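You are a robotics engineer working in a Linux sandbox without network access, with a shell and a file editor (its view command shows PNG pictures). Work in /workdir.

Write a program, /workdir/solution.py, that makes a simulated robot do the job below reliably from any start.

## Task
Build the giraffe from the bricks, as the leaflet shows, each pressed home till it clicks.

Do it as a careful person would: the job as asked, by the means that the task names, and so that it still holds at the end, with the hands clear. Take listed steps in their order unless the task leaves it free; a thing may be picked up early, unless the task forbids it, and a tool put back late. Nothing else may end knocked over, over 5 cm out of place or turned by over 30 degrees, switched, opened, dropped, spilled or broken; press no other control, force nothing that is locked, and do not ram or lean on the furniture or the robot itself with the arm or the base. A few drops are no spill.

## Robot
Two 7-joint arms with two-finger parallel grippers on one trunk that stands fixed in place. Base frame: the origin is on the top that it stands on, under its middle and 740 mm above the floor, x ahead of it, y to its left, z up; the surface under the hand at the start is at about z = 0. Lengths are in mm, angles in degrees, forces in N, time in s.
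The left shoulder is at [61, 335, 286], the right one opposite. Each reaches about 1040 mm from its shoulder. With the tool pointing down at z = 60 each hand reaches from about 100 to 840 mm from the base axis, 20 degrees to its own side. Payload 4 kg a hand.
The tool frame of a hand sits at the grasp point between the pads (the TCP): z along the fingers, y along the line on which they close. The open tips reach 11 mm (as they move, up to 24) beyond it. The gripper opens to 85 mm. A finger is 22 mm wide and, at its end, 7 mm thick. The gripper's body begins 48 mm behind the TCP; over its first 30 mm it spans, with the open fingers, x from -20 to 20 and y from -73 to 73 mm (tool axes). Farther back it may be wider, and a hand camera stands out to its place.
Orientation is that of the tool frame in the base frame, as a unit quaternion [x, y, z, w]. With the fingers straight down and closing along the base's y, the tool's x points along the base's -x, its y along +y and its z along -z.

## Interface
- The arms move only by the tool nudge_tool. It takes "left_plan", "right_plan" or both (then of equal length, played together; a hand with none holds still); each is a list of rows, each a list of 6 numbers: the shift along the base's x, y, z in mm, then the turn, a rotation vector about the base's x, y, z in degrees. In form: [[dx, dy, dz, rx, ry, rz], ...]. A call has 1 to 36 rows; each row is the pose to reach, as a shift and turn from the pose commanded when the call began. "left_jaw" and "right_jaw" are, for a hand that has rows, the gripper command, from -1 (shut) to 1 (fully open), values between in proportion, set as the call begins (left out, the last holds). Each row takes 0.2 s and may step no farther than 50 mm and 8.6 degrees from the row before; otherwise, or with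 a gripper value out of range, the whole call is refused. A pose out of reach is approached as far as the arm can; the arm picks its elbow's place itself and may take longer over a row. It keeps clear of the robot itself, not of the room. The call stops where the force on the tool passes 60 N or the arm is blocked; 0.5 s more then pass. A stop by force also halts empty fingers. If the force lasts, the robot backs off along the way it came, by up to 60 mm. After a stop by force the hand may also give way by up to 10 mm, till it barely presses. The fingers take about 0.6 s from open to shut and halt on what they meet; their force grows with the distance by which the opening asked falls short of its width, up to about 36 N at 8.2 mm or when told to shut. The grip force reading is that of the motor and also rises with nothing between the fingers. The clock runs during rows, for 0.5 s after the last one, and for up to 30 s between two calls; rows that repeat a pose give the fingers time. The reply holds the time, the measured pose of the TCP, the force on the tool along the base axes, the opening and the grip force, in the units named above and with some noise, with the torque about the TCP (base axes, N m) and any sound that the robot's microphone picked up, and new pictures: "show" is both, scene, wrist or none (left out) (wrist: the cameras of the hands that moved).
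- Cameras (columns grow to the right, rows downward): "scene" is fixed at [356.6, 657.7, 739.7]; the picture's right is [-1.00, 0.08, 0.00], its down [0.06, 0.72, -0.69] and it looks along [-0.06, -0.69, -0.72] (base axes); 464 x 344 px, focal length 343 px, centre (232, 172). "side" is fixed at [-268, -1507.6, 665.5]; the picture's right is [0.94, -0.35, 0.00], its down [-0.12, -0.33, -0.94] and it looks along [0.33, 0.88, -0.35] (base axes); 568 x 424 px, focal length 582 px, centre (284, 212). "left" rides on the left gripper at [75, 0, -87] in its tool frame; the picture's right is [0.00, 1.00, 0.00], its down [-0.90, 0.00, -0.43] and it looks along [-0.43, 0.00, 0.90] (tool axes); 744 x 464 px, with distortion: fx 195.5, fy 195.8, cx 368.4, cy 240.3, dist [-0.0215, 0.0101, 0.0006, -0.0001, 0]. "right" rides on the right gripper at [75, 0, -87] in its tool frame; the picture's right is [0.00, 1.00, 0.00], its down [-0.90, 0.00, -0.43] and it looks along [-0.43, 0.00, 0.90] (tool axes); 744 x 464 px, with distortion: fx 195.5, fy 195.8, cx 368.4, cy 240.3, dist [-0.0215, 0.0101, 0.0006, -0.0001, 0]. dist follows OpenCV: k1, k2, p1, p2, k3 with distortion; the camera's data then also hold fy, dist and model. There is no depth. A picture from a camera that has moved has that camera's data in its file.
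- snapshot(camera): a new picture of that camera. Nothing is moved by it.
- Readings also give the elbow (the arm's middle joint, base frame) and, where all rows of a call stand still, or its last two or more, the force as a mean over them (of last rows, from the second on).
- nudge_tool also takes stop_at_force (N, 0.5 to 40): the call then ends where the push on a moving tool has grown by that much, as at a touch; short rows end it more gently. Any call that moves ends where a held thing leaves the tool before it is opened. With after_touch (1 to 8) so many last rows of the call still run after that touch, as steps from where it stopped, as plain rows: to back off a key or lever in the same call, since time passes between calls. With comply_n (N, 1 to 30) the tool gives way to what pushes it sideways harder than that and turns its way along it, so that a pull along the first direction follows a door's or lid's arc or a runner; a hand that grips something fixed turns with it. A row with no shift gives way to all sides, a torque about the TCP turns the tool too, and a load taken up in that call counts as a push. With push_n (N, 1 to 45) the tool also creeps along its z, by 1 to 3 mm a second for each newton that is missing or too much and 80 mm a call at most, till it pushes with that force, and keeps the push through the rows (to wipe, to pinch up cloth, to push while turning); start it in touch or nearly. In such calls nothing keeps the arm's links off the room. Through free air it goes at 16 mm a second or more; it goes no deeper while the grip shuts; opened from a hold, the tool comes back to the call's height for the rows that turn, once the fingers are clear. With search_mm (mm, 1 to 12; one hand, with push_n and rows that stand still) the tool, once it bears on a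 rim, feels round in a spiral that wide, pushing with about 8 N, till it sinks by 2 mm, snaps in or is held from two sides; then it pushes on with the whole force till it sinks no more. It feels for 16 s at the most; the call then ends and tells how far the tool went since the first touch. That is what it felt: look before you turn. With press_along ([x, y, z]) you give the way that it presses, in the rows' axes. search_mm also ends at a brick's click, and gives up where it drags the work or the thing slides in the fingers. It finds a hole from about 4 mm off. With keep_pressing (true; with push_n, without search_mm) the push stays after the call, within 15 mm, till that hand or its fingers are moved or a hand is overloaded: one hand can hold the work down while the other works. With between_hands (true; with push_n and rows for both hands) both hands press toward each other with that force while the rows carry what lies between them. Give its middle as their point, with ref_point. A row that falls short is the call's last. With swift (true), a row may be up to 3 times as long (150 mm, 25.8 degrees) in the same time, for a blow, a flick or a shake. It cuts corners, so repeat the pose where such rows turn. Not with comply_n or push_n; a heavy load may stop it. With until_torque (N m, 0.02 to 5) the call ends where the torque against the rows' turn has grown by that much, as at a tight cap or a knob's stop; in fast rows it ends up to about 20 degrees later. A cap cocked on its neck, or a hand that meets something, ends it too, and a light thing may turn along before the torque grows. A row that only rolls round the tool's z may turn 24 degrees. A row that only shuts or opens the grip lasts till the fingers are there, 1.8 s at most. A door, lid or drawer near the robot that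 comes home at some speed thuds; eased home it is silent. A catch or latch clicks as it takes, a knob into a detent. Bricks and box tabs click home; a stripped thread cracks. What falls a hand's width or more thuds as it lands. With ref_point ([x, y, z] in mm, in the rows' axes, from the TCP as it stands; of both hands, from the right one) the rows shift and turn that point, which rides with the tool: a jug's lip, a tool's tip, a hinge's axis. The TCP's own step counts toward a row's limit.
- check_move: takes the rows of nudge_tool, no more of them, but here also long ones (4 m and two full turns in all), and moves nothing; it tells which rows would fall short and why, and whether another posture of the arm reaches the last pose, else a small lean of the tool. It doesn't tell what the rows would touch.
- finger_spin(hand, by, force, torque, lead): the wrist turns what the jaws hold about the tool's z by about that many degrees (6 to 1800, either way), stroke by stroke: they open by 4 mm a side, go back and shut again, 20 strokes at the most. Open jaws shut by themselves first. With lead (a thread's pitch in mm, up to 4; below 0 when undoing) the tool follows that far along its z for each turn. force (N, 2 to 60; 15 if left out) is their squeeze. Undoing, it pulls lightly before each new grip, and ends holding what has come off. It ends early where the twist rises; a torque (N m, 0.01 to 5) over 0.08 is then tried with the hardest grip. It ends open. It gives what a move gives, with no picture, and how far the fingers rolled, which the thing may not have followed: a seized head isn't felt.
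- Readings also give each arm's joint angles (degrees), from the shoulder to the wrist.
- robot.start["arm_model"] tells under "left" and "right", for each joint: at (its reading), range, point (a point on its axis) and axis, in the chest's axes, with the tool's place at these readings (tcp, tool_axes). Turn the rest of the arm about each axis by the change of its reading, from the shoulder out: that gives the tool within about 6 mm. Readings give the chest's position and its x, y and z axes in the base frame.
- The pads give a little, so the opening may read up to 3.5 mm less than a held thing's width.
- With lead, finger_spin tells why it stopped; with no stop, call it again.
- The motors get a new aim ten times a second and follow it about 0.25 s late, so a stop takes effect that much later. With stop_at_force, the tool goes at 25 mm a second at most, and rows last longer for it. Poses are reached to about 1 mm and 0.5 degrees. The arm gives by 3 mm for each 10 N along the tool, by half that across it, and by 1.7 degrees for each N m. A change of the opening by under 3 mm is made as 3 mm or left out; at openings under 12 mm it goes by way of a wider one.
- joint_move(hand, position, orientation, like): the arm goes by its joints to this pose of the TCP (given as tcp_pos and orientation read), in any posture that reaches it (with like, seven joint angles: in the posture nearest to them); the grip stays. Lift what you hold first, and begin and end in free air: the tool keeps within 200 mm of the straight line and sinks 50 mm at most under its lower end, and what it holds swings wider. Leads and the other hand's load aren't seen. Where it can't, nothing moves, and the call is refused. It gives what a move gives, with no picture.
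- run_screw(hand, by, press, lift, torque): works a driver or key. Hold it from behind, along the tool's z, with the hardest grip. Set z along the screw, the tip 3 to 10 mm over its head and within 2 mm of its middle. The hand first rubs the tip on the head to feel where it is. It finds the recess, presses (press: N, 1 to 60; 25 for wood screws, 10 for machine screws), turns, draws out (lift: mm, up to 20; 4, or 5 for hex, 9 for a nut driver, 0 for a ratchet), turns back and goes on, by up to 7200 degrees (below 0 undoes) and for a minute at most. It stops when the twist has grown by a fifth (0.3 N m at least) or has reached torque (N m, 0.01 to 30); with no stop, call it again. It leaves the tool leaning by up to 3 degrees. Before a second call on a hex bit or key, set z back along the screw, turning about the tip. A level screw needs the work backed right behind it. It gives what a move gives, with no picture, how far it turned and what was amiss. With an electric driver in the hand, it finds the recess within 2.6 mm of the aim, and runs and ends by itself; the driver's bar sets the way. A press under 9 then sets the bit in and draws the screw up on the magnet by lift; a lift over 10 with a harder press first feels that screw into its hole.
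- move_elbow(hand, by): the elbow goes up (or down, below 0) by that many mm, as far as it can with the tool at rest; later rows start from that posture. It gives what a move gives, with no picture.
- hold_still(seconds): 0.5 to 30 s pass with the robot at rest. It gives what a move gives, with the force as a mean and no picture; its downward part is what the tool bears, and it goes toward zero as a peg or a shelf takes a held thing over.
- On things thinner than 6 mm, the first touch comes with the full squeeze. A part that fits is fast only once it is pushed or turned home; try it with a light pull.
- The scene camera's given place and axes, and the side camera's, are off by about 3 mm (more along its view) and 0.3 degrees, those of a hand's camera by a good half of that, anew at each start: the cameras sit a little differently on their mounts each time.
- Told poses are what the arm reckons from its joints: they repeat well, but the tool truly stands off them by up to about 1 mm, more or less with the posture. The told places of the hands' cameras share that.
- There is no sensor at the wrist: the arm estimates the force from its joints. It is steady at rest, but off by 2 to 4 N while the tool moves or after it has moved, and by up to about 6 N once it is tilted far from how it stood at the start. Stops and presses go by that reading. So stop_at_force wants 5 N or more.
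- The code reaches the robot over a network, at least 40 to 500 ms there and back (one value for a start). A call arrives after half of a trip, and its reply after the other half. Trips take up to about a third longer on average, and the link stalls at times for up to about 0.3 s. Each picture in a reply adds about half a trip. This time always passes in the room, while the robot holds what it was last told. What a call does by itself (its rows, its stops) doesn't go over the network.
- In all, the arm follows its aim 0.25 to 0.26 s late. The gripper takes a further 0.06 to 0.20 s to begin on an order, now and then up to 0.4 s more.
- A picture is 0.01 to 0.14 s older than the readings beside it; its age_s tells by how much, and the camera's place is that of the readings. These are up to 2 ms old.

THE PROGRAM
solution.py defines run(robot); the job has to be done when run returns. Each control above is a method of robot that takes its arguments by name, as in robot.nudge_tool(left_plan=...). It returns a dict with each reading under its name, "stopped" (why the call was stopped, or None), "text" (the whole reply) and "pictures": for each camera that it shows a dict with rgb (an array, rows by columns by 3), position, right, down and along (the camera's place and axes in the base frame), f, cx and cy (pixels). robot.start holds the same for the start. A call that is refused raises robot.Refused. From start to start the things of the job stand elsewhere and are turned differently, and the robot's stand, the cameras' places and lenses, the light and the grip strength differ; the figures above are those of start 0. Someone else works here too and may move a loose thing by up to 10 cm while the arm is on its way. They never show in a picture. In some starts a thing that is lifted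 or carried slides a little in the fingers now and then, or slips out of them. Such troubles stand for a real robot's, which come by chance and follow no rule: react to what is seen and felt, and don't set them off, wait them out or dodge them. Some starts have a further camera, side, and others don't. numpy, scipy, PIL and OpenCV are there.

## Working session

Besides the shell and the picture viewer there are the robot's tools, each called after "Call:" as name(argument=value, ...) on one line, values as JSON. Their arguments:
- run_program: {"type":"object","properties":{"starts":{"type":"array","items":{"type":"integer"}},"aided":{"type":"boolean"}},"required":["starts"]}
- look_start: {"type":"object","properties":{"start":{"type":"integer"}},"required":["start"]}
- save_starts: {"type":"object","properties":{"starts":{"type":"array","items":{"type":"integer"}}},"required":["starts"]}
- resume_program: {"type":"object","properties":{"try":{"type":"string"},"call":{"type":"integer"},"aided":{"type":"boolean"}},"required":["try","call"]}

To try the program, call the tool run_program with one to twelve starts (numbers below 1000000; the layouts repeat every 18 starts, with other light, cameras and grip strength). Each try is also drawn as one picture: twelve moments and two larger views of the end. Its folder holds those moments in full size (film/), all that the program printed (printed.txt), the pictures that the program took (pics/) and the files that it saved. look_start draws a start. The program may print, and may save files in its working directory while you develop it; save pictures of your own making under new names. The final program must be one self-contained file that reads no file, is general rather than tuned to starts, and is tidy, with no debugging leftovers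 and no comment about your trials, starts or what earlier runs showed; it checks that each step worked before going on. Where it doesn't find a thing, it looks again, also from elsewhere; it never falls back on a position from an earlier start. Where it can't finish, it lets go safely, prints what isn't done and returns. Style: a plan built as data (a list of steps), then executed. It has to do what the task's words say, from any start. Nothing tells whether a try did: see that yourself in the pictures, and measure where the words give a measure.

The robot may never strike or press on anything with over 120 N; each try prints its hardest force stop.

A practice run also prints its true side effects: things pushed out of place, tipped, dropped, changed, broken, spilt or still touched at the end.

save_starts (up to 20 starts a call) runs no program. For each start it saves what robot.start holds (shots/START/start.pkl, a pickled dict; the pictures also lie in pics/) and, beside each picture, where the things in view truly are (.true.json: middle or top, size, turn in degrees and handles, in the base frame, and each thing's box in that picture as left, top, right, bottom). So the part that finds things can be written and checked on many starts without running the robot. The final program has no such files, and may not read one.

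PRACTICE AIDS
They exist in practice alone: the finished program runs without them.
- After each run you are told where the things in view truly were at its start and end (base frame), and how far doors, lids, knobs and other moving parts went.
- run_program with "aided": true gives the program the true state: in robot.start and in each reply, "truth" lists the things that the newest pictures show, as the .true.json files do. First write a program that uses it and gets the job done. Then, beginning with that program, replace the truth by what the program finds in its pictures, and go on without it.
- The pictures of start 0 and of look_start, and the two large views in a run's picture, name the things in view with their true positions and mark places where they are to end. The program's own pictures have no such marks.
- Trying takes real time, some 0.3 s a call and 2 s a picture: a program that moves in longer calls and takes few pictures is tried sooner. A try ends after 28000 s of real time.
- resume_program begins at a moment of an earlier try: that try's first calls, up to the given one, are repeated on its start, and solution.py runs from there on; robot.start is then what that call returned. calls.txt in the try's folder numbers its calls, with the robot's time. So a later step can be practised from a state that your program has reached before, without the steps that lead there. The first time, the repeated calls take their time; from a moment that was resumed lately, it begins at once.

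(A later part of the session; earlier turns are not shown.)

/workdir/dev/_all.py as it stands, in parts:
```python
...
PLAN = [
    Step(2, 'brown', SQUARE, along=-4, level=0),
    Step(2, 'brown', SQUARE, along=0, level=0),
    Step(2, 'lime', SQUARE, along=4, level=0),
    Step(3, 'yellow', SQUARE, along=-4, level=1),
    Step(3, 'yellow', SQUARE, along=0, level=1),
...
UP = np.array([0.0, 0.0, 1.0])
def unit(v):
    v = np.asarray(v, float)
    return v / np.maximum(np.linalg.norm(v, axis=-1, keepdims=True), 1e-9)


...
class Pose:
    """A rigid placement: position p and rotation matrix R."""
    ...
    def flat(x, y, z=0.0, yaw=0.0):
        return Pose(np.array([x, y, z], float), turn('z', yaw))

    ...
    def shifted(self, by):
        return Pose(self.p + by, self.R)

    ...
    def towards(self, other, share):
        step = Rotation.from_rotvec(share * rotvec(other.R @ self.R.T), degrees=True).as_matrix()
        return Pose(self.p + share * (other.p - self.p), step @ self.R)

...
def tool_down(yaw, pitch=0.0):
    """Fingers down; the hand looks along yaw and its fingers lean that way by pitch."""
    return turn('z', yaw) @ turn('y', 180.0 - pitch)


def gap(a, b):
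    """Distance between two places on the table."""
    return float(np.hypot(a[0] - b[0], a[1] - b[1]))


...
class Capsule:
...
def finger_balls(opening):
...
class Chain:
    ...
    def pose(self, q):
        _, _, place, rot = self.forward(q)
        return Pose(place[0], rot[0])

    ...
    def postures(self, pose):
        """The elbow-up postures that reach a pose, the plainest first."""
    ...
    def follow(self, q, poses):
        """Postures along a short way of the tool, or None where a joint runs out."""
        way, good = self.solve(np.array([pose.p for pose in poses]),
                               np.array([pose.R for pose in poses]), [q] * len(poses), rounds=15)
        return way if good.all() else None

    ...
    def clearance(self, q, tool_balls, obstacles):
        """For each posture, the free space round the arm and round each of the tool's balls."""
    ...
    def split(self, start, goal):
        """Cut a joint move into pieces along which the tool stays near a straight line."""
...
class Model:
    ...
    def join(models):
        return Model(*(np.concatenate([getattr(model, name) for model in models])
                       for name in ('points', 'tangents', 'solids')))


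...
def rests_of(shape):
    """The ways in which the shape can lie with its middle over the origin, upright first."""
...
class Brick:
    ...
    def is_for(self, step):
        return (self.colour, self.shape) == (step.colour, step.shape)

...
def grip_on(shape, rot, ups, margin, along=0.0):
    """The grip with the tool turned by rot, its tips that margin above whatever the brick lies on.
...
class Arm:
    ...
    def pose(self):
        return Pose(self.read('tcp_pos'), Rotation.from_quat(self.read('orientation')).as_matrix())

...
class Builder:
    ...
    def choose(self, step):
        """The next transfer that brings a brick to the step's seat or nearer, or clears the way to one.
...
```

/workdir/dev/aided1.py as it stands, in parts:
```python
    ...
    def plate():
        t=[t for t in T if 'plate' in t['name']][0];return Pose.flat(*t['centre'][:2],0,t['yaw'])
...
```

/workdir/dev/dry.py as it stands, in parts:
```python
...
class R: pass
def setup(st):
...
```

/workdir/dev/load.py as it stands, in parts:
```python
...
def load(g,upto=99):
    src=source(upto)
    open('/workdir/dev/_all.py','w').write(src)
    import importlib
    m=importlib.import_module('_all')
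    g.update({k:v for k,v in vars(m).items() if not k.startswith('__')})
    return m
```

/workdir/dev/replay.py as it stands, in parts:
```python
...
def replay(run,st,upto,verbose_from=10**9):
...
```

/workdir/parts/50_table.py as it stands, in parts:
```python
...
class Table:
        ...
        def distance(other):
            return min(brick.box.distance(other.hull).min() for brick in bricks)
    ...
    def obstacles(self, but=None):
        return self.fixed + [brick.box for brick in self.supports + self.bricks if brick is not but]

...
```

```bash
cd /workdir/dev; cat > carry.py <<'E'
import pickle,glob,sys,numpy as np
np.set_printoptions(suppress=True,precision=0,linewidth=220)
tot=0;bad=0
for f in sorted(glob.glob('/workdir/runs/02[2-9]_start*/out.pkl')):
    L=pickle.load(open(f,'rb'))
    prev=None;held=None;seq=[]
    def flush():
        global tot,bad
        if len(seq)>1:
            tot+=1
            P=np.array([s[1] for s in seq]);ln=np.linalg.norm(np.diff(P,axis=0),axis=1).sum();d=np.linalg.norm(P[0]-P[-1])
            if ln>1.5*d+100 or P[:,2].max()>max(P[0,2],P[-1,2])+60:
                bad+=1;print(f.split('/')[3],seq[1][0],held,'t %.0f'%(seq[-1][3]-seq[0][3]),*P,'\n     ',seq[0][2],seq[-1][2])
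        seq.clear()
    for i,(n,c,a,r) in enumerate(L):
        if 'refused' in r: continue
        if c=='nudge_tool':
            flush()
            for s in('left','right'):
                if s+'_jaw' in a: held=s if a[s+'_jaw']==-1 and 20<r[s+'_grip_width'] else None
        if c=='joint_move' and held==a['hand']:
            if not seq: seq.append((n,prev[held+'_tcp_pos'],np.array(prev[held+'_joint angles']),prev['time']))
            seq.append((n,a['position'],np.array(a['like']),r['time']))
        if 'time' in r and 'left_tcp_pos' in r: prev=r
print(tot,bad)
E
python carry.py
```

```text
022_start47 161 left t 4 [542. 280.  85.] [457.  74. 262.] [200.  20. 117.] 
      [   7.   38.    2.   96.   -2.   46. -154.] [  65.   21.   -0.  122.    0.   37. -138.]
022_start48 55 right t 6 [134. 250.  83.] [358.  89. 157.] [436.  20.  82.] 
      [  76.   44.    3.   89.  -30.   40. -100.] [ 36.  52.   0.  71. -12.  74. -31.]
022_start48 141 right t 5 [ 330. -121.   85.] [264. 135. 215.] [280.  82. 117.] 
      [ 38.  26.   0. 124.  -0.  31. -22.] [62. 34. -0. 98.  0. 48. 29.]
022_start48 267 left t 6 [ 213. -202.   85.] [ 347. -154.  111.] [293. 134. 153.] [280.  16. 155.] 
      [72. 46. -3. 81.  2. 54. 23.] [ 55.  21.  -0. 111.   0.  47.  34.]
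022_start48 307 right t 5 [421.  20.  86.] [417.  88. 416.] [279.  17. 174.] 
      [ 42.  40.  -2.  92.   2.  48. 135.] [ 58.  22.  -0. 105.  -0.  53. 124.]
022_start48 389 left t 13 [422. 285.  85.] [337.  57. 406.] [280.  15. 232.] 
      [  7.  28.   1. 119.  -0.  33.  54.] [  55.   15.    0.  104.   -0.   61. -146.]
022_start49 229 left t 17 [353. 253.  90.] [332. 167. 153.] [305. 134.  72.] 
      [  17.   22.    3.  130.   -2.   28. -118.] [  7.  65. -26.  83.  -3.  90. 151.]
022_start49 253 left t 19 [267. 132.  86.] [271. 156. 134.] [130. 218.  97.] [ 31. 196. 188.] [295. 175.  71.] 
      [  45.   21.    2.  134.   -1.   26. -132.] [-22.  59. -25. 109. -20.  63. 151.]
022_start49 295 left t 4 [ 124. -163.   86.] [ 219. -207.  267.] [257. -27. 155.] 
      [81. 40. -3. 93.  3. 47. 83.] [ 61.  24.  -0. 107.   0.  49. 110.]
022_start50 74 left t 8 [478. 284.  87.] [502. 345. 157.] [432. 222. 259.] [125. -15.  99.] 
      [  4.  36.   1. 102.  -6.  49. -27.] [ 75.  27.   2. 118. -12.  40. -49.]
022_start50 302 left t 4 [ 177. -150.   86.] [ 188. -184.  266.] [217. -38. 136.] 
      [ 76.  39.  -0.  94.   0.  46. -12.] [ 67.  25.  -0. 110.   0.  45. -52.]
022_start50 324 left t 7 [162. 532.  86.] [448. 231. 239.] [255. -48. 157.] 
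      [-53.  23.  -4. 134.  19.  37.  22.] [ 55.  33.   0.  92. -11.  67. -35.]
022_start50 420 left t 9 [110. 454.  79.] [357. 360. 291.] [ 174. -180.   79.] 
      [-97.  42. -30. 128.  14.  56. 154.] [ 59.  57.   1.  72. -35.  78. 138.]
022_start56 393 left t 9 [279. 133.  85.] [406. -93. 402.] [231.   2. 232.] 
      [  43.   22.    2.  132.   -1.   26. -105.] [ 62.  13.   0. 106.  -0.  61.  37.]
023_start47 153 left t 5 [543. 280.  85.] [303. 116. 204.] [198.  18. 117.] 
      [   8.   38.    4.   96.   -3.   46. -153.] [  66.   21.   -0.  122.    0.   37. -139.]
023_start49 285 left t 4 [ 122. -163.   86.] [ 342. -117.  227.] [262. -29. 155.] 
      [ 84.  39.   1.  94.  -1.  47. -95.] [ 60.  24.  -0. 106.   0.  49. -69.]
023_start50 87 left t 11 [467. 277.  86.] [305. 203. 277.] [125. -16.  99.] 
      [ 10.  29.  -1. 118.  12.  28. -50.] [ 75.  27.   2. 118. -12.  40. 131.]
023_start50 328 left t 4 [ 178. -151.   85.] [  87. -163.  220.] [181. -34. 155.] 
      [  76.   40.   -0.   94.   -0.   47. -102.] [ 71.  21.  -0. 111.   0.  47. -58.]
023_start50 378 left t 20 [110. 454.  79.] [200. 575. 196.] [379. 491. 443.] [462.  91. 284.] [ 106. -180.   79.] 
      [-98.  42. -30. 128.  14.  56. 155.] [  91.   54.  -27.   87.   61.   76. -146.]
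023_start56 204 right t 6 [108. 177.  86.] [179. 149. 236.] [226. -37. 117.] 
      [ 84.  41.  -0.  91.   0.  48. 113.] [ 60.  21.  -0. 123.   0.  36.  21.]
023_start56 442 left t 10 [363. 177.  79.] [ 406. -237.  511.] [ 484. -176.  230.] [380. -51.  81.] 
      [ 48.  45.  -2. 103.  28.  68.  21.] [ 22.  48.   1. 126.  73. -55.  -7.]
023_start56 462 left t 11 [ 374. -116.   80.] [ 354. -371.  447.] [380. -51.  81.] 
      [ 68.  70.   1.  41.  23. 101.  36.] [ 22.  48.   1. 126.  73. -55.  -7.]
023_start56 511 right t 7 [ 611. -302.   83.] [ 665. -309.  263.] [ 387. -256.  101.] [380. -83.  82.] 
      [  10.   48.    3.   77.    8.   59. -117.] [  42.   35.   -1.  106.   11.   47. -141.]
023_start56 546 right t 6 [377. -98.  85.] [226. 143. 266.] [234.  -8. 232.] 
      [ 34.  30.  -3. 114.   2.  36.  95.] [ 61.  13.   0. 107.  -0.  60.  20.]
023_start57 124 left t 6 [ 143. -255.   82.] [148.  61. 177.] [115. 132.  82.] 
      [ 74.  45.   2.  86. -29.  42. -97.] [ 66.  26.   3. 132. -11.  42.  -9.]
023_start57 205 right t 5 [ 307. -114.   86.] [406. -25. 212.] [255.  14. 136.] 
      [ 41.  24.   0. 126.  -0.  29.  -6.] [ 60.  24.  -0. 111.   0.  45.  32.]
023_start57 321 left t 6 [324. 403.  85.] [505. 294. 361.] [255.  47. 194.] 
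      [-15.  20.   2. 136.  -1.  24. -19.] [ 55.  13.  -0. 115.   0.  52. -58.]
023_start57 344 left t 7 [ 230. -154.   85.] [ 208. -267.  351.] [255.  47. 213.] 
      [ 70.  41.   0.  90.  -0.  49. -76.] [ 55.  11.   0. 113.  -0.  56.  33.]
023_start71 439 right t 6 [194.  97.  86.] [410. 228. 372.] [387.  98. 213.] 
      [  74.   35.    2.  104.   -1.   41. -135.] [ 53.  35.   0.  75.  -0.  70. -58.]
024_start56 158 right t 6 [108. 177.  85.] [275. 173. 191.] [225. -35. 117.] 
      [ 84.  41.  -1.  91.   1.  48. 114.] [ 60.  21.  -0. 122.   0.  37.  20.]
024_start56 244 left t 4 [ 224. -146.   85.] [305. -72. 246.] [232.  -3. 155.] 
      [69. 40. -3. 92.  2. 48. 52.] [ 62.  20.  -0. 113.   0.  47.  36.]
024_start56 318 right t 6 [214. 366.  84.] [399. 158. 258.] [230.  -9. 174.] 
      [77. 72. -3. 22.  3. 86. 45.] [ 62.  17.  -0. 113.   0.  50. 109.]
024_start56 341 right t 3 [100.  62.  87.] [124. 103. 278.] [235.  -8. 196.] 
      [ 72.  34.  -2. 109. -18.  46. 131.] [ 50.  21.   0. 105. -16.  63. 129.]
024_start56 373 left t 5 [ 305. -259.   85.] [ 388. -146.  368.] [229.  -6. 213.] 
      [ 67.  56.  -1.  58.   1.  66. -12.] [ 63.  15.   0. 107.  -0.  57.  36.]
024_start60 46 right t 7 [210. 313.  85.] [279.   8. 352.] [135. -87.  98.] 
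      [77. 60.  0. 49.  0. 71.  5.] [ 35.  24. -47. 137.  34.  31. -38.]
024_start60 50 right t 11 [135. -87.  97.] [189.  55. 201.] [102. 220.  85.] 
      [ 36.  23. -46. 137.  33.  31. -37.] [ 86.  45.  -0.  81.   0.  53. 139.]
024_start60 71 right t 8 [ 96. 215.  86.] [159. 100. 328.] [140. -86.  99.] 
      [ 88.  42.  -1.  90.   9.  43. 130.] [ 72.  20.  -0. 130.   0.  37.   0.]
024_start60 94 right t 6 [32. 94. 87.] [347. 153. 278.] [158. -25.  99.] 
      [ 94.  37.  -3. 100.   6.  51.  19.] [ 72.  26.  -0. 119.   0.  43.   0.]
024_start60 254 left t 8 [255. -32.  86.] [146. 117. 270.] [ 116. -150.  155.] 
      [ 62.  32.   1. 111.  -0.  38. -33.] [  83.   32.   -0.   92.    0.   56. -156.]
024_start60 353 left t 5 [ 200. -389.   86.] [ 441. -238.  335.] [141. -87. 195.] 
      [  77.   67.   -0.   34.   -4.   72. -150.] [  76.   18.    0.  108.   -6.   47. -146.]
024_start60 420 right t 11 [142. 200.  79.] [305.  10. 257.] [ 334. -134.   81.] 
      [ 66.  66.  -2.  52. -25.  93. -39.] [-15.  56. -25. 104. -23.  63. 146.]
024_start61 131 left t 3 [  39. -208.   86.] [ 108. -149.  179.] [ 233. -121.  118.] 
      [ 96.  42.  -1.  89.  11.  46. 107.] [ 73.  34.  -1.  98.  12.  46. 101.]
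024_start61 175 left t 17 [213. 396.  80.] [256. 280. 122.] [224. 160. 182.] [  94. -180.   79.] 
      [   3.   42.   31.  123.  -13.   61. -156.] [ 66.  53.   1.  81. -39.  70. 137.]
024_start61 193 left t 5 [  62. -181.   86.] [102. -94. 241.] [ 233. -153.  117.] 
      [87. 41. -4. 90.  3. 49. 88.] [70. 38. -0. 89.  0. 53. 22.]
024_start61 239 left t 3 [ 361. -159.   85.] [ 350. -131.  210.] [ 233. -153.  136.] 
      [57. 48. -2. 76.  2. 56. 15.] [70. 37. -0. 87.  0. 56. 22.]
024_start64 126 right t 4 [240. -92.  86.] [370. -93. 219.] [421. -53. 117.] 
      [ 50.  22.  -4. 131.   3.  27.  80.] [ 37.  32.  -0. 101.   0.  47.  65.]
024_start64 348 right t 5 [575. -17.  85.] [ 576. -117.  488.] [423. -53. 194.] 
      [ 31.  52.  -0.  68.   0.  61. -31.] [ 37.  26.   0.  94.  -0.  59. -24.]
024_start64 394 right t 12 [556. 114.  84.] [ 933. -331.  444.] [422. -50. 232.] 
      [ 40.  61.  -4.  47.   3.  72. 158.] [ 38.  24.   0.  90.  -0.  66. -25.]
024_start70 166 left t 8 [871.  20.  78.] [545. 339. 202.] [334. 300.  79.] 
      [ 15.  69.  -2.  44. -26.  32.  41.] [-13.  50. -27. 100.  13.  75. 160.]
024_start70 259 left t 5 [372.  60. 156.] [394. 122. 267.] [507. -12.  80.] 
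      [  42.   24.    2.  106.   -1.   50. -102.] [  56.   54.   -1.   79.   44.   65. -128.]
024_start70 419 right t 7 [228. 156.  84.] [470. 108. 351.] [402. 114. 213.] 
      [ 71.  41.   1.  90.  -0.  49. -81.] [  66.   39.   26.   70.  -17.   74. -158.]
299 51
```

```bash
cd /workdir/dev; cat relaytest.py; cat dry.py; cat load.py; cat truth.py
```

```text
from replay import *
import sys,time
b=replay(14,22,int(sys.argv[1]) if len(sys.argv)>1 else 5)
T=b.table;rng=np.random.default_rng(int(sys.argv[2]) if len(sys.argv)>2 else 0)
print(len(T.bricks),T.plate.p,T.plate.yaw)
base=list(T.bricks)
for step in (M.PLAN[0],M.PLAN[5],M.PLAN[13],M.PLAN[6]):
  for rest in M.rests_of(step.shape):
    out=[];t0=time.time()
    for k in range(7):
        while 1:
            src=base[rng.integers(len(base))].pose.p
            p=T.plate.p+rng.uniform(0,1.1)*(src-T.plate.p)+np.r_[rng.normal(size=2)*40,0]
            if min(o.distance(p+[0,0,10]) for o in T.fixed+[x.box for x in base+T.supports])>step.shape.size[0]/2+2: break
        br=M.Brick(step.colour,step.shape,M.Pose.flat(*p[:2],0,rng.uniform(0,360))@rest,0.7,100)
        T.bricks=base+[br];s=''
        for n in range(9):
            c=b.chooser()
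            if c.direct(br,step): s+='D';break
            tr=c.relay(br,step,rng)
            if not tr:
                tr=next(filter(None,(c.relay(o,None,rng) for o in T.around([br]))),None)
                if not tr: s+='X'+str(br.pose.p[:2].round())+str(np.round([o.distance(br.middle) for o in T.fixed+[x.box for x in T.supports]]).min());break
                s+='N,';T.bricks=[x for x in T.bricks if x is not tr.brick]+[M.replace(tr.brick,pose=tr.settles)];continue
            pit=lambda R:np.degrees(np.arctan2(-R[2,0],-R[2,2]))
            s+=f'{pit(tr.take.tool.R):.0f}>{pit(tr.leave.tool.R):.0f},'
            T.bricks.remove(br);br=M.replace(br,pose=tr.settles);T.bricks.append(br)
        out.append(s)
    print(step.shape.name,rest.R[2].round(1),out,f'{time.time()-t0:.0f}s',flush=True)
import sys,time;sys.path.insert(0,'dev')
from load import *;M=load(globals());G=vars(M)
from truth import *
M.note=lambda *a:None;M.record=lambda *a:None
def kind(t):
    n=t['name'];c='lime' if 'light green' in n else n.split()[0]
    return c,(SLOPE if 'sloped' in n else FOUR if 'four' in n else SIX if 'six' in n else SQUARE)
class R: pass
def setup(st):
    s=start(st);r=R();r.start=s;link=Link(r);arms=[Arm(link,h) for h in('left','right')]
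    stand=find_leaflet([View(s['pictures'][k]) for k in('scene','left','right')])
    tb=Table([a.chain.foot for a in arms],stand,find_back_edge([View(p) for p in s['pictures'].values()],stand))
    for t in truth(st):
        P=Pose.flat(*t['centre'][:2],0,t['yaw'])
        if 'plate' in t['name']: tb.plate=P
        else: tb.bricks.append(Brick(*kind(t),P,.6,200));tb.landmarks.append(P.p)
    return link,arms,tb
def put(link,arm,q):
    p=arm.chain.pose(q);link.readings[arm.side+'_joint angles']=q;link.readings[arm.side+'_tcp_pos']=p.p
if __name__=='__main__':
  for st in map(int,sys.argv[1:]):
    link,arms,tb=setup(st);rng=np.random.default_rng(0);out=[];t0=time.time()
    for step in PLAN:
        for k in range(4):
            ch=Chooser(tb,arms,PLANNED_ROOM);c=[b for b in tb.bricks if b.is_for(step)]
            if not c: out.append('unknown');tr=None;break
            o=[t for t in (ch.direct(b,step) for b in c) if t]
            tr=min(o,key=lambda t:t.cost) if o else next((t for t in (ch.relay(b,step,rng) for b in c) if t),None)
            if tr is None: out.append(f'FAIL({step},{c[0].pose.p[:2]})');tb.bricks.remove(c[0]);break
            a=tr.take.arm;o=[x for x in arms if x is not a][0]
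            for arm,q in ((o,o.parked),(a,tr.take.q),(a,tr.leave.q)):
                oth=[x for x in arms if x is not arm][0];B=np.vstack([HAND_BALLS,finger_balls(46)]);ob=tb.overhead()+oth.chain.capsules(oth.q)
                w=arm.chain.route(arm.q,q,B,ob,rng)
                if w is None: out.append('NOWAY')
                else:
                    W=[arm.q]+w;c=min(arm.chain.clearance(np.linspace(u,v,40),B,tb.fixed[-5:-2]).min() for u,v in zip(W,W[1:]))
                    if c<8: out.append(f'wall{c:.0f}')
                put(link,arm,q)
            pit=round(np.degrees(np.arccos(min(1,-tr.take.tool.R[2,2]))))
            if tr.settles: tr.brick.pose=tr.settles;out.append(f'({a.side[0]}{pit})')
            else:
                tb.bricks.remove(tr.brick);out.append(a.side[0].upper()+(str(pit) if pit else '')+('x' if abs(tr.leave.tool.R[:,1]@tb.plate.R[:,0])>.7 else ''));break
        tb.built.append(step)
    print(st,' '.join(out),round(time.time()-t0),flush=True)
import glob,sys
def source(upto=99,extra=''):
    return ''.join(open(f).read() for f in sorted(glob.glob('/workdir/parts/*.py')) if int(f.split('/')[-1][:2])<=upto)+extra
def load(g,upto=99):
    src=source(upto)
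    open('/workdir/dev/_all.py','w').write(src)
    import importlib
    m=importlib.import_module('_all')
    g.update({k:v for k,v in vars(m).items() if not k.startswith('__')})
    return m
import json,glob,numpy as np,pickle
def truth(st):
    T={}
    for f in glob.glob(f'/workdir/shots/{st}/pics/*.true.json'):
        for t in json.load(open(f))['things']:
            T[(t['name'],tuple(t['centre']))]=t
    return list(T.values())
def start(st): return pickle.load(open(f'/workdir/shots/{st}/start.pkl','rb'))
```

```bash
cd /workdir; cat parts/40_model.py; sed -n 1,75p parts/45_find.py
```

```text
# ---------------------------------------------------------------------------------------------
# Fitting the edges of a known shape to a picture
# ---------------------------------------------------------------------------------------------

STUD_RADIUS, BORE_RADIUS, TUBE_RADIUS, WALL, SLOPE_LIP = 4.7, 2.8, 6.0, 2.0, 6.0
FACES = 10


@dataclass(eq=False)
class Model:
    """Points on edges with their directions, and the convex solids that may hide them."""
    points: np.ndarray
    tangents: np.ndarray
    solids: np.ndarray      # solid, face, (normal, distance from the origin)

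    def at(self, pose):
        normals = self.solids[..., :3] @ pose.R.T
        solids = np.dstack([normals, self.solids[..., 3] + normals @ pose.p])
        return Model(pose.apply(self.points), self.tangents @ pose.R.T, solids)

    def only(self, keep):
        return Model(self.points[keep], self.tangents[keep], self.solids)

    @staticmethod
    def join(models):
        return Model(*(np.concatenate([getattr(model, name) for model in models])
                       for name in ('points', 'tangents', 'solids')))


NO_SOLIDS = np.zeros((0, FACES, 4))


def solid(normals, corners, shrink=0.0):
    """The convex hull of the corners, given the normals of its faces."""
    normals = np.resize(unit(normals), (FACES, 3))
    return np.c_[normals, (normals @ np.transpose(corners)).max(1) - shrink]


def box_solid(low, high, pose=Pose.flat(0, 0)):
    corners = pose.apply(list(itertools.product(*zip(low, high))))
    return solid(np.vstack([pose.R.T, -pose.R.T]), corners)


def hidden(points, eye, solids):
    """Which points have one of the solids between them and the eye."""
    blocked = np.zeros(len(points), bool)
    for faces in solids:
        outside = points @ faces[:, :3].T - faces[:, 3]
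        rate = (eye - points) @ faces[:, :3].T + 1e-9
        crossing = -outside / rate
        blocked |= (np.where(rate < 0, crossing, 0).max(1).clip(0)
                    < np.where(rate > 0, crossing, 1).min(1).clip(None, 1))
    return blocked


@lru_cache
def corners_of(shape):
    """The corners of the brick's body: its side profile at both sides."""
    x, y, z = shape.size * [0.5, 0.5, 1]
    front = [(x, SLOPE_LIP), (0, z)] if shape.sloped else [(x, z)]
    return np.array([[(a, side, b) for a, b in [(-x, 0), (x, 0), *front, (-x, z)]] for side in (-y, y)])


@lru_cache
def studs_of(shape):
    """The middles of the studs' feet."""
    xs, ys = ((np.arange(n) - (n - 1) / 2) * STUD_PITCH for n in (shape.length, shape.width))
    return np.array([(x, y, shape.height) for x in xs for y in ys if x < 0 or not shape.sloped])


@lru_cache
def model_of(shape):
    points, tangents = [], []

    def line(a, b):
        count = max(int(np.linalg.norm(b - a) / 2), 2)
        points.append(a + np.outer((np.arange(count) + 0.5) / count, b - a))
        tangents.append(np.tile(unit(b - a), (count, 1)))

    def ring(centre, radius, count):
        angle = (np.arange(count) + 0.5) * 2 * np.pi / count
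        points.append(centre + radius * np.c_[np.cos(angle), np.sin(angle), 0 * angle])
        tangents.append(np.c_[-np.sin(angle), np.cos(angle), 0 * angle])
        return points[-1]

    near, far = corners_of(shape)
    for a, b in [*zip(near, far), *zip(near, np.roll(near, 1, 0)), *zip(far, np.roll(far, 1, 0))]:
        line(a, b)
    normals = np.cross(np.roll(near, -1, 0) - near, [0, 1, 0])
    solids = [solid([*-normals, (0, 1, 0), (0, -1, 0)], [*near, *far], shrink=0.15)]
    octagon = [turn('z', 45 * i)[0] for i in range(8)] + [UP, -UP]
    for foot in studs_of(shape):
        top = foot + STUD_HEIGHT * UP
        ring(top, BORE_RADIUS, 12)
        rims = [*ring(top, STUD_RADIUS, 12), *ring(foot, STUD_RADIUS, 8)]
        solids.append(solid(octagon, rims, shrink=0.3))
    rim = np.array([(-1, -1, 0), (1, -1, 0), (1, 1, 0), (-1, 1, 0)]) * (shape.size / 2 - WALL)
    for a, b in zip(rim, np.roll(rim, 1, 0)):
        line(a, b)
    for x in (np.arange(shape.length - 1) - (shape.length - 2) / 2) * STUD_PITCH:
        ring([x, 0, 0], TUBE_RADIUS, 16)
    return Model(np.vstack(points), np.vstack(tangents), np.array(solids))


def hand_solids(tool, opening):
    """The parts of the gripper that its own camera sees."""
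    y, tip = opening / 2, tip_reach(opening)
    parts = [((-12, y - 0.4, tip - 40), (12, y + 9, tip + 1)), ((-14, y - 1, tip - 60), (15, y + 16, tip - 24)),
             ((-21, y / 2 + 4, -90), (21, y / 2 + 56, tip - 42))]
    parts += [((x0, -y1, z0), (x1, -y0, z1)) for (x0, y0, z0), (x1, y1, z1) in parts]
    parts.append(((-30, -50, -130), (24, 50, -55)))
    return np.array([box_solid(low, high, tool) for low, high in parts])


def visible(view, model, pose, others):
    """The part of a model that the camera sees when it stands at that pose."""
    world = pose.apply(model.points)
    pixels = view.project(world)
    keep = ((pixels > 3) & (pixels < view.size - 4)).all(1)
    keep[keep] = ~hidden(world[keep], view.pose.p, others)
    keep[keep] = ~hidden(model.points[keep], pose.inverse().apply(view.pose.p), model.solids)
    return model.only(keep)


def edge_pixels(view, model, pose):
    """The model's edge points in the picture, and the normals of the edges there."""
    pixels = view.project(pose.apply(model.points))
    along = unit(view.project(pose.apply(model.points + 0.1 * model.tangents)) - pixels)
    return pixels, along[:, ::-1] * [1, -1]


def agreement(view, pixels, normals):
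    """How well the picture's edges run along the expected ones, point by point (-1 to 1)."""
    doubled = np.c_[normals[:, 0] ** 2 - normals[:, 1] ** 2, 2 * normals[:, 0] * normals[:, 1]]
    return (sample(view.grain, pixels) * doubled).sum(-1)


def twisted(pose, frame, twist):
    """A pose shifted and turned about its own origin by a twist given in the frame's axes."""
    spin = Rotation.from_rotvec(frame @ twist[3:], degrees=True).as_matrix()
    return Pose(pose.p + frame @ twist[:3], spin @ pose.R)


def refine(view, model, guess, play, others, frame=np.eye(3), reaches=(2.0, 1.5, 1.2, 1.0, 1.0)):
    """Draw a model onto the nearest edges. Play is the leeway of the guess: 3 shifts, 3 turns.

    Gives the pose and the mean agreement of the edges there.
    """
    seen = visible(view, model, guess, others)
    if len(seen.points) < 20:
        return guess, 0.0
    twist, stiffness = np.zeros(6), np.diag(1 / np.square(play))
    for reach in reaches:
        pixels, normals = edge_pixels(view, seen, twisted(guess, frame, twist))
        offsets = np.linspace(-reach, reach, 17)
        probes = pixels[:, None] + offsets[:, None] * normals[:, None]
        dx, dy = (sample(plane, probes) for plane in view.slopes)
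        nx, ny = normals[:, 0, None, None], normals[:, 1, None, None]
        strength = (np.linalg.norm(dx * nx + dy * ny, axis=2)
                    - 0.5 * np.linalg.norm(dx * ny - dy * nx, axis=2)).clip(0)
        peak = strength.argmax(1)
        top = strength.max(1)
        near_top = (strength - 0.8 * top[:, None]).clip(0) + 1e-9
        miss = (near_top * offsets).sum(1) / near_top.sum(1)
        weight = (top ** 2 / (top ** 2 + 5.0 ** 2) * (peak > 0) * (peak < len(offsets) - 1)
                  / (1 + (miss / (0.45 * reach)) ** 2))
        jac = np.stack([((view.project(twisted(guess, frame, twist + 0.01 * axis).apply(seen.points))
                          - pixels) * normals).sum(1) / 0.01 for axis in np.eye(6)], 1)
        weighted = jac.T * weight / 0.6 ** 2
        twist = twist + np.linalg.solve(weighted @ jac + stiffness, weighted @ miss - stiffness @ twist)
    pose = twisted(guess, frame, twist)
    return pose, float(agreement(view, *edge_pixels(view, seen, pose)).mean())


def slide(view, model, guess, others, steps, counts, frame=np.eye(3)):
    """The shift of a model, on a grid along the frame's axes, at which its edges agree best."""
    seen = visible(view, model, guess, others)
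    if len(seen.points) < 20:
        return guess, -1.0
    seen = seen.only(slice(None, None, len(seen.points) // 400 + 1))
    normals = edge_pixels(view, seen, guess)[1]
    world = guess.apply(seen.points)

    def score(shifts):
        return agreement(view, view.project(world + (shifts @ frame.T)[:, None]), normals).mean(1)

    shift, best = search(score, np.zeros(3), [(steps, counts)])
    return guess.shifted(frame @ shift), best


# ---------------------------------------------------------------------------------------------
# Finding the plate and the loose bricks
# ---------------------------------------------------------------------------------------------

COMPASS = np.array([turn('z', 22.5 * i)[0, :2] for i in range(16)])
BRICK_COLOURS = ('yellow', 'orange', 'brown', 'lime')
GOOD_FIT, CLEAR_FIT = 0.33, 0.5     # agreement of a model's edges with a picture
CLOSE_LOOK = 300.0


@lru_cache
def hull_of(shape):
    """The points that span the shape: its corners and the rims of its outer studs."""
    studs = studs_of(shape)
    outer = studs[np.abs(studs[:, 0]) == np.abs(studs[:, 0]).max()]
    rim = np.c_[STUD_RADIUS * COMPASS[::2], np.full(8, STUD_HEIGHT)]
    return np.vstack([*corners_of(shape), *(outer[:, None] + rim)])


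@lru_cache
def rests_of(shape):
    """The ways in which the shape can lie with its middle over the origin, upright first."""
    tips = [('y', 0), ('y', -90), ('y', 180)]
    tips += [('x', 90)] * (shape is not SQUARE) + [('x', -90), ('y', 138)] * shape.sloped
    rests = []
    for rot in itertools.starmap(turn, tips):
        hull = hull_of(shape) @ rot.T
        low, high = hull.min(0), hull.max(0)
        rests.append(Pose(-(low + high * [1, 1, 0]) * [0.5, 0.5, 1], rot))
    return rests


@dataclass(eq=False)
class Brick:
    colour: str
    shape: Shape
    pose: Pose
    score: float = 0.0          # how well its edges fitted the picture
    seen_from: float = 0.0      # the camera's distance then
    worth: float = 0.0          # how much of that picture it explained

    @property
    def hull(self):
        return self.pose.apply(hull_of(self.shape))

    @property
    def box(self):
        size = self.shape.size + STUD_HEIGHT * UP
        return Box(self.pose @ Pose.flat(0, 0, size[2] / 2), size / 2)

    @property
    def middle(self):
        return self.box.pose.p

    @property
    def upright(self):
        return self.pose.R[2, 2] > 0.995

    @property
    def model(self):
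        return model_of(self.shape).at(self.pose)

    @property
    def rank(self):
        """Of two accounts of one place, the one of the higher rank is believed."""
        return self.score > GOOD_FIT, self.seen_from < CLOSE_LOOK, self.worth

    def overlaps(self, other):
        return min(self.box.distance(other.middle), other.box.distance(self.middle)) < 5

    def is_for(self, step):
        return (self.colour, self.shape) == (step.colour, step.shape)

    def may_be_for(self, step):
        """Shapes are easily mistaken in a brick that has tipped over."""
```

```bash
cd /workdir; cp -r parts parts_v6; cat > dev/droptest.py <<'E'
"""python dev/droptest.py seed n layouts...: where a dropped brick can't be got back"""
import sys,time;sys.path.insert(0,'dev')
from dry import *
seed,N=int(sys.argv[1]),int(sys.argv[2]);tot=Counter()
for st in map(int,sys.argv[3:]):
    link,arms,T=setup(st);rng=np.random.default_rng([seed,st]);every=list(T.bricks);t0=time.time();out=[]
    b=M.Builder.__new__(M.Builder);b.table=T;b.arms=arms;b.rng=rng;b.link=link
    for k in range(N):
        rng=np.random.default_rng([seed,st,k]);i=rng.integers(15);base=list(every);T.built=[]
        for s in PLAN[:i+1]:
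            c=[x for x in base if x.is_for(s)]
            if not c: break
            src=min(c,key=lambda x:gap(x.pose.p,T.plate.p));base.remove(src)
        if not c: continue
        step=PLAN[i];T.built=PLAN[:i]
        rest=rests_of(step.shape)[0 if rng.uniform()<.5 else rng.integers(len(rests_of(step.shape)))]
        while 1:
            p=src.pose.p+rng.uniform(0,1)**2*(T.plate.p-src.pose.p)+np.r_[rng.normal(size=2)*45,0]
            br=Brick(step.colour,step.shape,Pose.flat(*p[:2],0,rng.uniform(0,360))@rest,0.7,100)
            bodies=T.fixed+[x.box for x in base+T.supports]+[Capsule(a.chain.foot,a.chain.foot+UP,50) for a in arms]
            if min(o.distance(br.hull).min() for o in bodies)>-4 and min(o.distance(br.middle) for o in bodies)>10: break
        T.bricks=base+[br];s='';b.rng=np.random.default_rng(1);b.find=lambda step:[br];b.look_again=lambda x:0
        for n in range(9):
            try: tr=b.choose(step)
            except Trouble: s+='X';break
            if tr.settles is None: s+='D';break
            new=replace(tr.brick,pose=tr.settles);T.bricks=[x for x in T.bricks if x is not tr.brick]+[new]
            if tr.brick is br: br=new;s+='r'
            else: s+='n'
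        tot[s[-1]]+=1;out.append(s)
        if s[-1]!='D':
            d=[o.distance(br.hull).min() for o in bodies];j=int(np.argmin(d))
            print('  ',st,k,s,step,br.pose.p[:2].round(),'up',br.pose.R[2].round(1),'nearest',j,'of',len(T.fixed),round(d[j]),'reach',[round(gap(br.pose.p,a.chain.foot)) for a in arms],flush=True)
    print(st,' '.join(out),round(time.time()-t0),flush=True)
print(tot)
E
export OMP_NUM_THREADS=1
(timeout 560 python dev/droptest.py 0 14 0 1 2 3 4 5 6 7 8 > /tmp/a.txt 2>&1 &) ; sleep 3; timeout 560 python dev/droptest.py 0 14 9 10 11 12 13 14 15 16 17 > /tmp/b.txt 2>&1; sleep 5; cat /tmp/a.txt /tmp/b.txt
```

```text
0 D D D rD D D rrD D D D rD D rrD D 5
1 rrD D D rrD D D D rD rrD rD D rrD D D 6
2 D rrD D D rrD rrD D rrD rrD rD rD rD rrD D 8
3 rrD D D D rD D D rrrD rrD rD D D nrrrrD D 9
4 D D rD rD rrD rD D D D D rD D rD D 6
   5 0 X leaflet step 6, orange 2x2 brick [ 114. -310.] up [1. 0. 0.] nearest 28 of 12 4 reach [642, 57]
5 X rrrrrD D D D D D D rD rrD D D rD D 8
6 D rD D rrD D D rD rD rD D D D D D 4
7 D D rD rrrrD rD rrD D D D D D rD D rD 6
8 rrD rD rD rD D D D rD rD D D rD D D 5
Counter({'D': 125, 'X': 1})
9 rD D rrD rD D rrD D D D D rrD D D D 4
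10 D D D D D D D D rrD D rrD rD rrD rD 6
11 D D rrrrrD D D D rD rrD D D D D D rD 4
   12 7 X leaflet step 10, brown sloped brick [335.  97.] up [0. 0. 1.] nearest 12 of 12 0 reach [361, 508]
12 rD rrD rD D D rrD rD X rD rD D rD D D 10
13 D D D D D rD D D D D D D D rrD 4
14 D rD rrrD rD D rD D D D D D rrD rrD rD 8
15 D rD rD rrD D D rrD D rD D rD rrD D rD 8
16 rrD rD D rD D D D rrrD D D D D D D 7
17 rD rD D D rrD D rrD D D D rrD nrrD rrD D 9
Counter({'D': 125, 'X': 1})
```

```bash
cd /workdir; export OMP_NUM_THREADS=1
(timeout 570 python dev/droptest.py 1 100 0 1 2 3 4 5 6 7 8 > /tmp/a.txt 2>&1 &) ; sleep 3; timeout 560 python dev/droptest.py 1 100 9 10 11 12 13 14 15 16 17 > /tmp/b.txt 2>&1; sleep 8; cat /tmp/a.txt /tmp/b.txt | grep -E "^ |Counter"
```

```text
   1 25 X leaflet step 8, orange 2x2 brick [ 10. 280.] up [0. 0. 1.] nearest 27 of 12 -2 reach [70, 612]
   6 12 X leaflet step 8, orange 2x2 brick [ 88. -30.] up [0. 0. 1.] nearest 14 of 12 0 reach [361, 301]
   10 83 X leaflet step 10, brown sloped brick [560. 210.] up [0. 0. 1.] nearest 5 of 12 6 reach [514, 737]
   14 61 X leaflet step 5, yellow 2x2 brick [78. -7.] up [0. 0. 1.] nearest 17 of 12 0 reach [337, 324]
Counter({'D': 898, 'X': 2})
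```

```bash
cd /workdir/dev; export OMP_NUM_THREADS=1; cat > t71.py <<'E'
from replay import *
import pickle
b=replay(24,71,106)
T=b.table
br=[x for x in T.bricks if x.colour=='lime' and x.shape is M.SQUARE][0]
print(br.pose.p,br.pose.yaw,[ (o.pose.p,o.pose.yaw) for o in T.fixed[5:8]],[a.chain.foot for a in b.arms])
for arm in b.arms:
  for side in(0,90,180,270):
    for pitch in range(-50,51,10):
        g=M.grip_on(M.SQUARE,M.tool_down(side,pitch),[M.UP],2.5);tool=br.pose@g.tool
        qs=arm.chain.postures(tool)
        if not qs: continue
        before=tool.shifted(55*M.unit(M.UP-tool.R[:,2]));poses=[before.towards(tool,s) for s in np.linspace(0,1,5)]
        for q in qs[:2]:
            way=arm.chain.follow(q,poses)
            if way is None: print(arm.side,side,pitch,q,'nofollow');continue
            balls=np.vstack([M.HAND_BALLS,M.finger_balls(46)])
            obs=T.obstacles(br)
            fr=np.array([arm.chain.clearance(way,balls,[o]).min(0) for o in obs])
            i,j=np.unravel_index(fr[:,:28].argmin(),fr[:,:28].shape);i2,j2=np.unravel_index(fr[:,28:].argmin(),fr[:,28:].shape)
            print(arm.side,side,pitch,q,'body',fr[i,j].round(1),'obs',i,'ball',j,'fing',fr[:,28:].min().round(1),i2,j2)
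E
python t71.py 2>&1 | tail -50; cd ..; sed -n 1,12p /dev/null; python - <<'E'
import json,glob
for f in glob.glob('/workdir/shots/17/pics/*scene*.true.json'):
    for t in json.load(open(f))['things']:
        if 'leaf' in t['name'] or 'light' in t['name']: print(t)
E
```

```text
leaflet step 2, lime 2x2 brick: stopped in row 3 (right hand): the held thing left the tool; the commanded pose is now the measured one
leaflet step 2, lime 2x2 brick: no arm can get at the brick
[ 813.3 -186.5    0. ] 79.87499930989817 [(array([ 580. , -287.2,  128.6]), -89.99999999999999), (array([ 580., -353.,   50.]), -89.99999999999999), (array([ 580., -937.,    0.]), -89.99999999999999)] [array([ 60., 330.,   0.]), array([  60., -330.,    0.])]
left 90 -50 [ 43.2  77.8   0.   40.6  58.1  29.5 -77.2] body 22.1 obs 5 ball 19 fing -7.6 5 11
left 90 -50 [ 50.6  78.7  25.   41.3  20.1  23.3 -60. ] body 22.1 obs 5 ball 19 fing -7.6 5 11
left 90 -40 [ 41.3  83.1   0.   20.1  28.2  44.7 -45.8] body 25.3 obs 5 ball 19 fing -5.7 5 11
left 90 -40 [ 45.2  83.2  25.   20.9  -1.1  43.6 -38.8] body 25.3 obs 5 ball 19 fing -5.7 5 11
left 270 40 [ 41.3  83.1   0.   20.2  28.2  44.7 134.2] body 25.3 obs 5 ball 18 fing -5.7 5 24
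left 270 40 [ 45.2  83.2  25.   20.9  -1.1  43.6 141.2] body 25.3 obs 5 ball 18 fing -5.7 5 24
left 270 50 [ 43.2  77.8   0.   40.6  58.1  29.5 102.8] body 6.5 obs 0 ball 23 fing -7.6 5 24
left 270 50 [ 50.6  78.7  25.   41.3  20.1  23.3 120. ] body 6.5 obs 0 ball 23 fing -7.6 5 24
right 0 30 [ -1.7  80.8   0.   19.6 -30.5  76.8 -92.1] body -38.3 obs 6 ball 24 fing 4.8 0 2
right 0 30 [ -5.   82.3 -25.   18.9  -5.1  75.3 -96.7] body -38.3 obs 6 ball 24 fing 4.8 0 2
right 0 40 [ -5.5  81.4   0.   24.1 -41.5  75.2 -83.3] body -48.1 obs 5 ball 14 fing -10.0 5 12
right 0 40 [ -9.6  83.1 -25.   23.5 -15.9  72.3 -88.6] body -48.1 obs 5 ball 14 fing -10.0 5 12
right 0 50 [ -8.9  84.6   0.   24.1 -51.8  77.2 -76.2] body -77.2 obs 7 ball 10 fing -26.6 5 12
right 0 50 [-13.   86.2 -25.   23.5 -26.2  73.4 -80.9] body -77.2 obs 7 ball 10 fing -26.6 5 12
right 90 -50 [ 20.5  60.8   0.   87.  -61.1 -26.5  37.5] body 22.1 obs 5 ball 19 fing -7.6 5 11
right 90 -50 [ 35.   62.9  25.   87.7 -44.5 -12.    5.5] body 22.1 obs 5 ball 19 fing -7.6 5 11
right 90 -40 [ 31.6  61.4  25.   79.3   2.9   7.6 -38.7] body 25.3 obs 5 ball 19 fing -5.7 5 11
right 90 -40 [ 18.4  59.6   0.   78.6  73.6  18.6 -95.3] body 25.3 obs 5 ball 19 fing -5.7 5 11
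right 90 -30 [ 16.2  60.9   0.   67.1  28.6  27.5 -49. ] body 27.1 obs 5 ball 19 fing -4.7 5 11
right 90 -30 [ 27.8  62.5  25.   67.9 -16.3  26.  -18. ] body 27.1 obs 5 ball 19 fing -4.7 5 11
right 90 -20 [ 14.1  65.4   0.   51.4  11.4  45.4 -31. ] body 27.4 obs 5 ball 19 fing -4.8 5 11
right 90 -20 [ 23.4  66.5  25.   52.2 -19.5  46.2 -15.2] body 27.4 obs 5 ball 19 fing -4.8 5 11
right 90 -10 [ 12.3  74.9   0.   26.7   4.1  69.2 -23.6] body 26.2 obs 5 ball 19 fing -5.9 5 11
right 90 -10 [ 17.3  75.2  25.   27.4 -21.6  70.2 -16.8] body 26.2 obs 5 ball 19 fing -5.9 5 11
right 180 -50 [ -8.9  84.5   0.   24.2 -51.8  77.1 103.8] body -77.1 obs 7 ball 10 fing -26.6 5 25
right 180 -50 [-13.   86.2 -25.   23.5 -26.2  73.4  99.1] body -77.1 obs 7 ball 10 fing -26.6 5 25
right 180 -40 [ -5.5  81.4   0.   24.2 -41.5  75.2  96.7] body -48.1 obs 5 ball 14 fing -10.0 5 25
right 180 -40 [ -9.6  83.  -25.   23.5 -15.9  72.3  91.4] body -48.1 obs 5 ball 14 fing -10.0 5 25
right 180 -30 [ -1.6  80.8   0.   19.6 -30.5  76.7  87.9] body -28.0 obs 5 ball 21 fing 4.8 0 13
right 180 -30 [ -5.   82.3 -25.   19.   -5.1  75.2  83.3] body -28.0 obs 5 ball 21 fing 4.8 0 13
right 270 10 [ 12.3  74.8   0.   26.8   4.1  69.1 156.4] body 26.2 obs 5 ball 18 fing -5.9 5 24
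right 270 10 [  7.7  76.6 -25.   26.2  29.8  70.9 150. ] body 26.2 obs 5 ball 18 fing -5.9 5 24
right 270 20 [ 14.1  65.4   0.   51.5  11.4  45.3 149. ] body 27.4 obs 5 ball 18 fing -4.8 5 24
right 270 20 [  5.3  67.9 -25.   50.8  40.8  50.3 135.2] body 27.4 obs 5 ball 18 fing -4.8 5 24
right 270 30 [ 16.2  60.9   0.   67.2  28.7  27.5 130.9] body 27.1 obs 5 ball 18 fing -4.7 5 24
right 270 30 [ 27.8  62.5  25.   67.9 -16.3  26.  162. ] body 27.1 obs 5 ball 18 fing -4.7 5 24
right 270 40 [ 31.6  61.4  25.   79.4   3.    7.5 141.2] body 25.3 obs 5 ball 18 fing -5.7 5 24
right 270 40 [18.4 59.6  0.  78.6 73.7 18.6 84.5] body 25.3 obs 5 ball 18 fing -5.7 5 24
right 270 50 [  20.5   60.8    0.    87.   -61.   -26.5 -142.6] body 6.5 obs 0 ball 23 fing -7.6 5 24
right 270 50 [ 20.6  60.8   0.   86.9 118.7  26.5  37.6] body 6.5 obs 0 ball 23 fing -7.6 5 24
{'name': 'light green two-by-two brick', 'centre': [839.0, -155.0, 12.0], 'size': [32.0, 32.0, 23.0], 'yaw': -151.0, 'tilt': 0, 'foot_top_z': [0.0, 23.0], 'box': [70, 227, 89, 242]}
{'name': 'light green two-by-two sloped brick', 'centre': [392.0, -96.0, 12.0], 'size': [32.0, 32.0, 23.0], 'yaw': 168.0, 'tilt': 0, 'foot_top_z': [0.0, 23.0], 'box': [198, 160, 212, 170]}
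```

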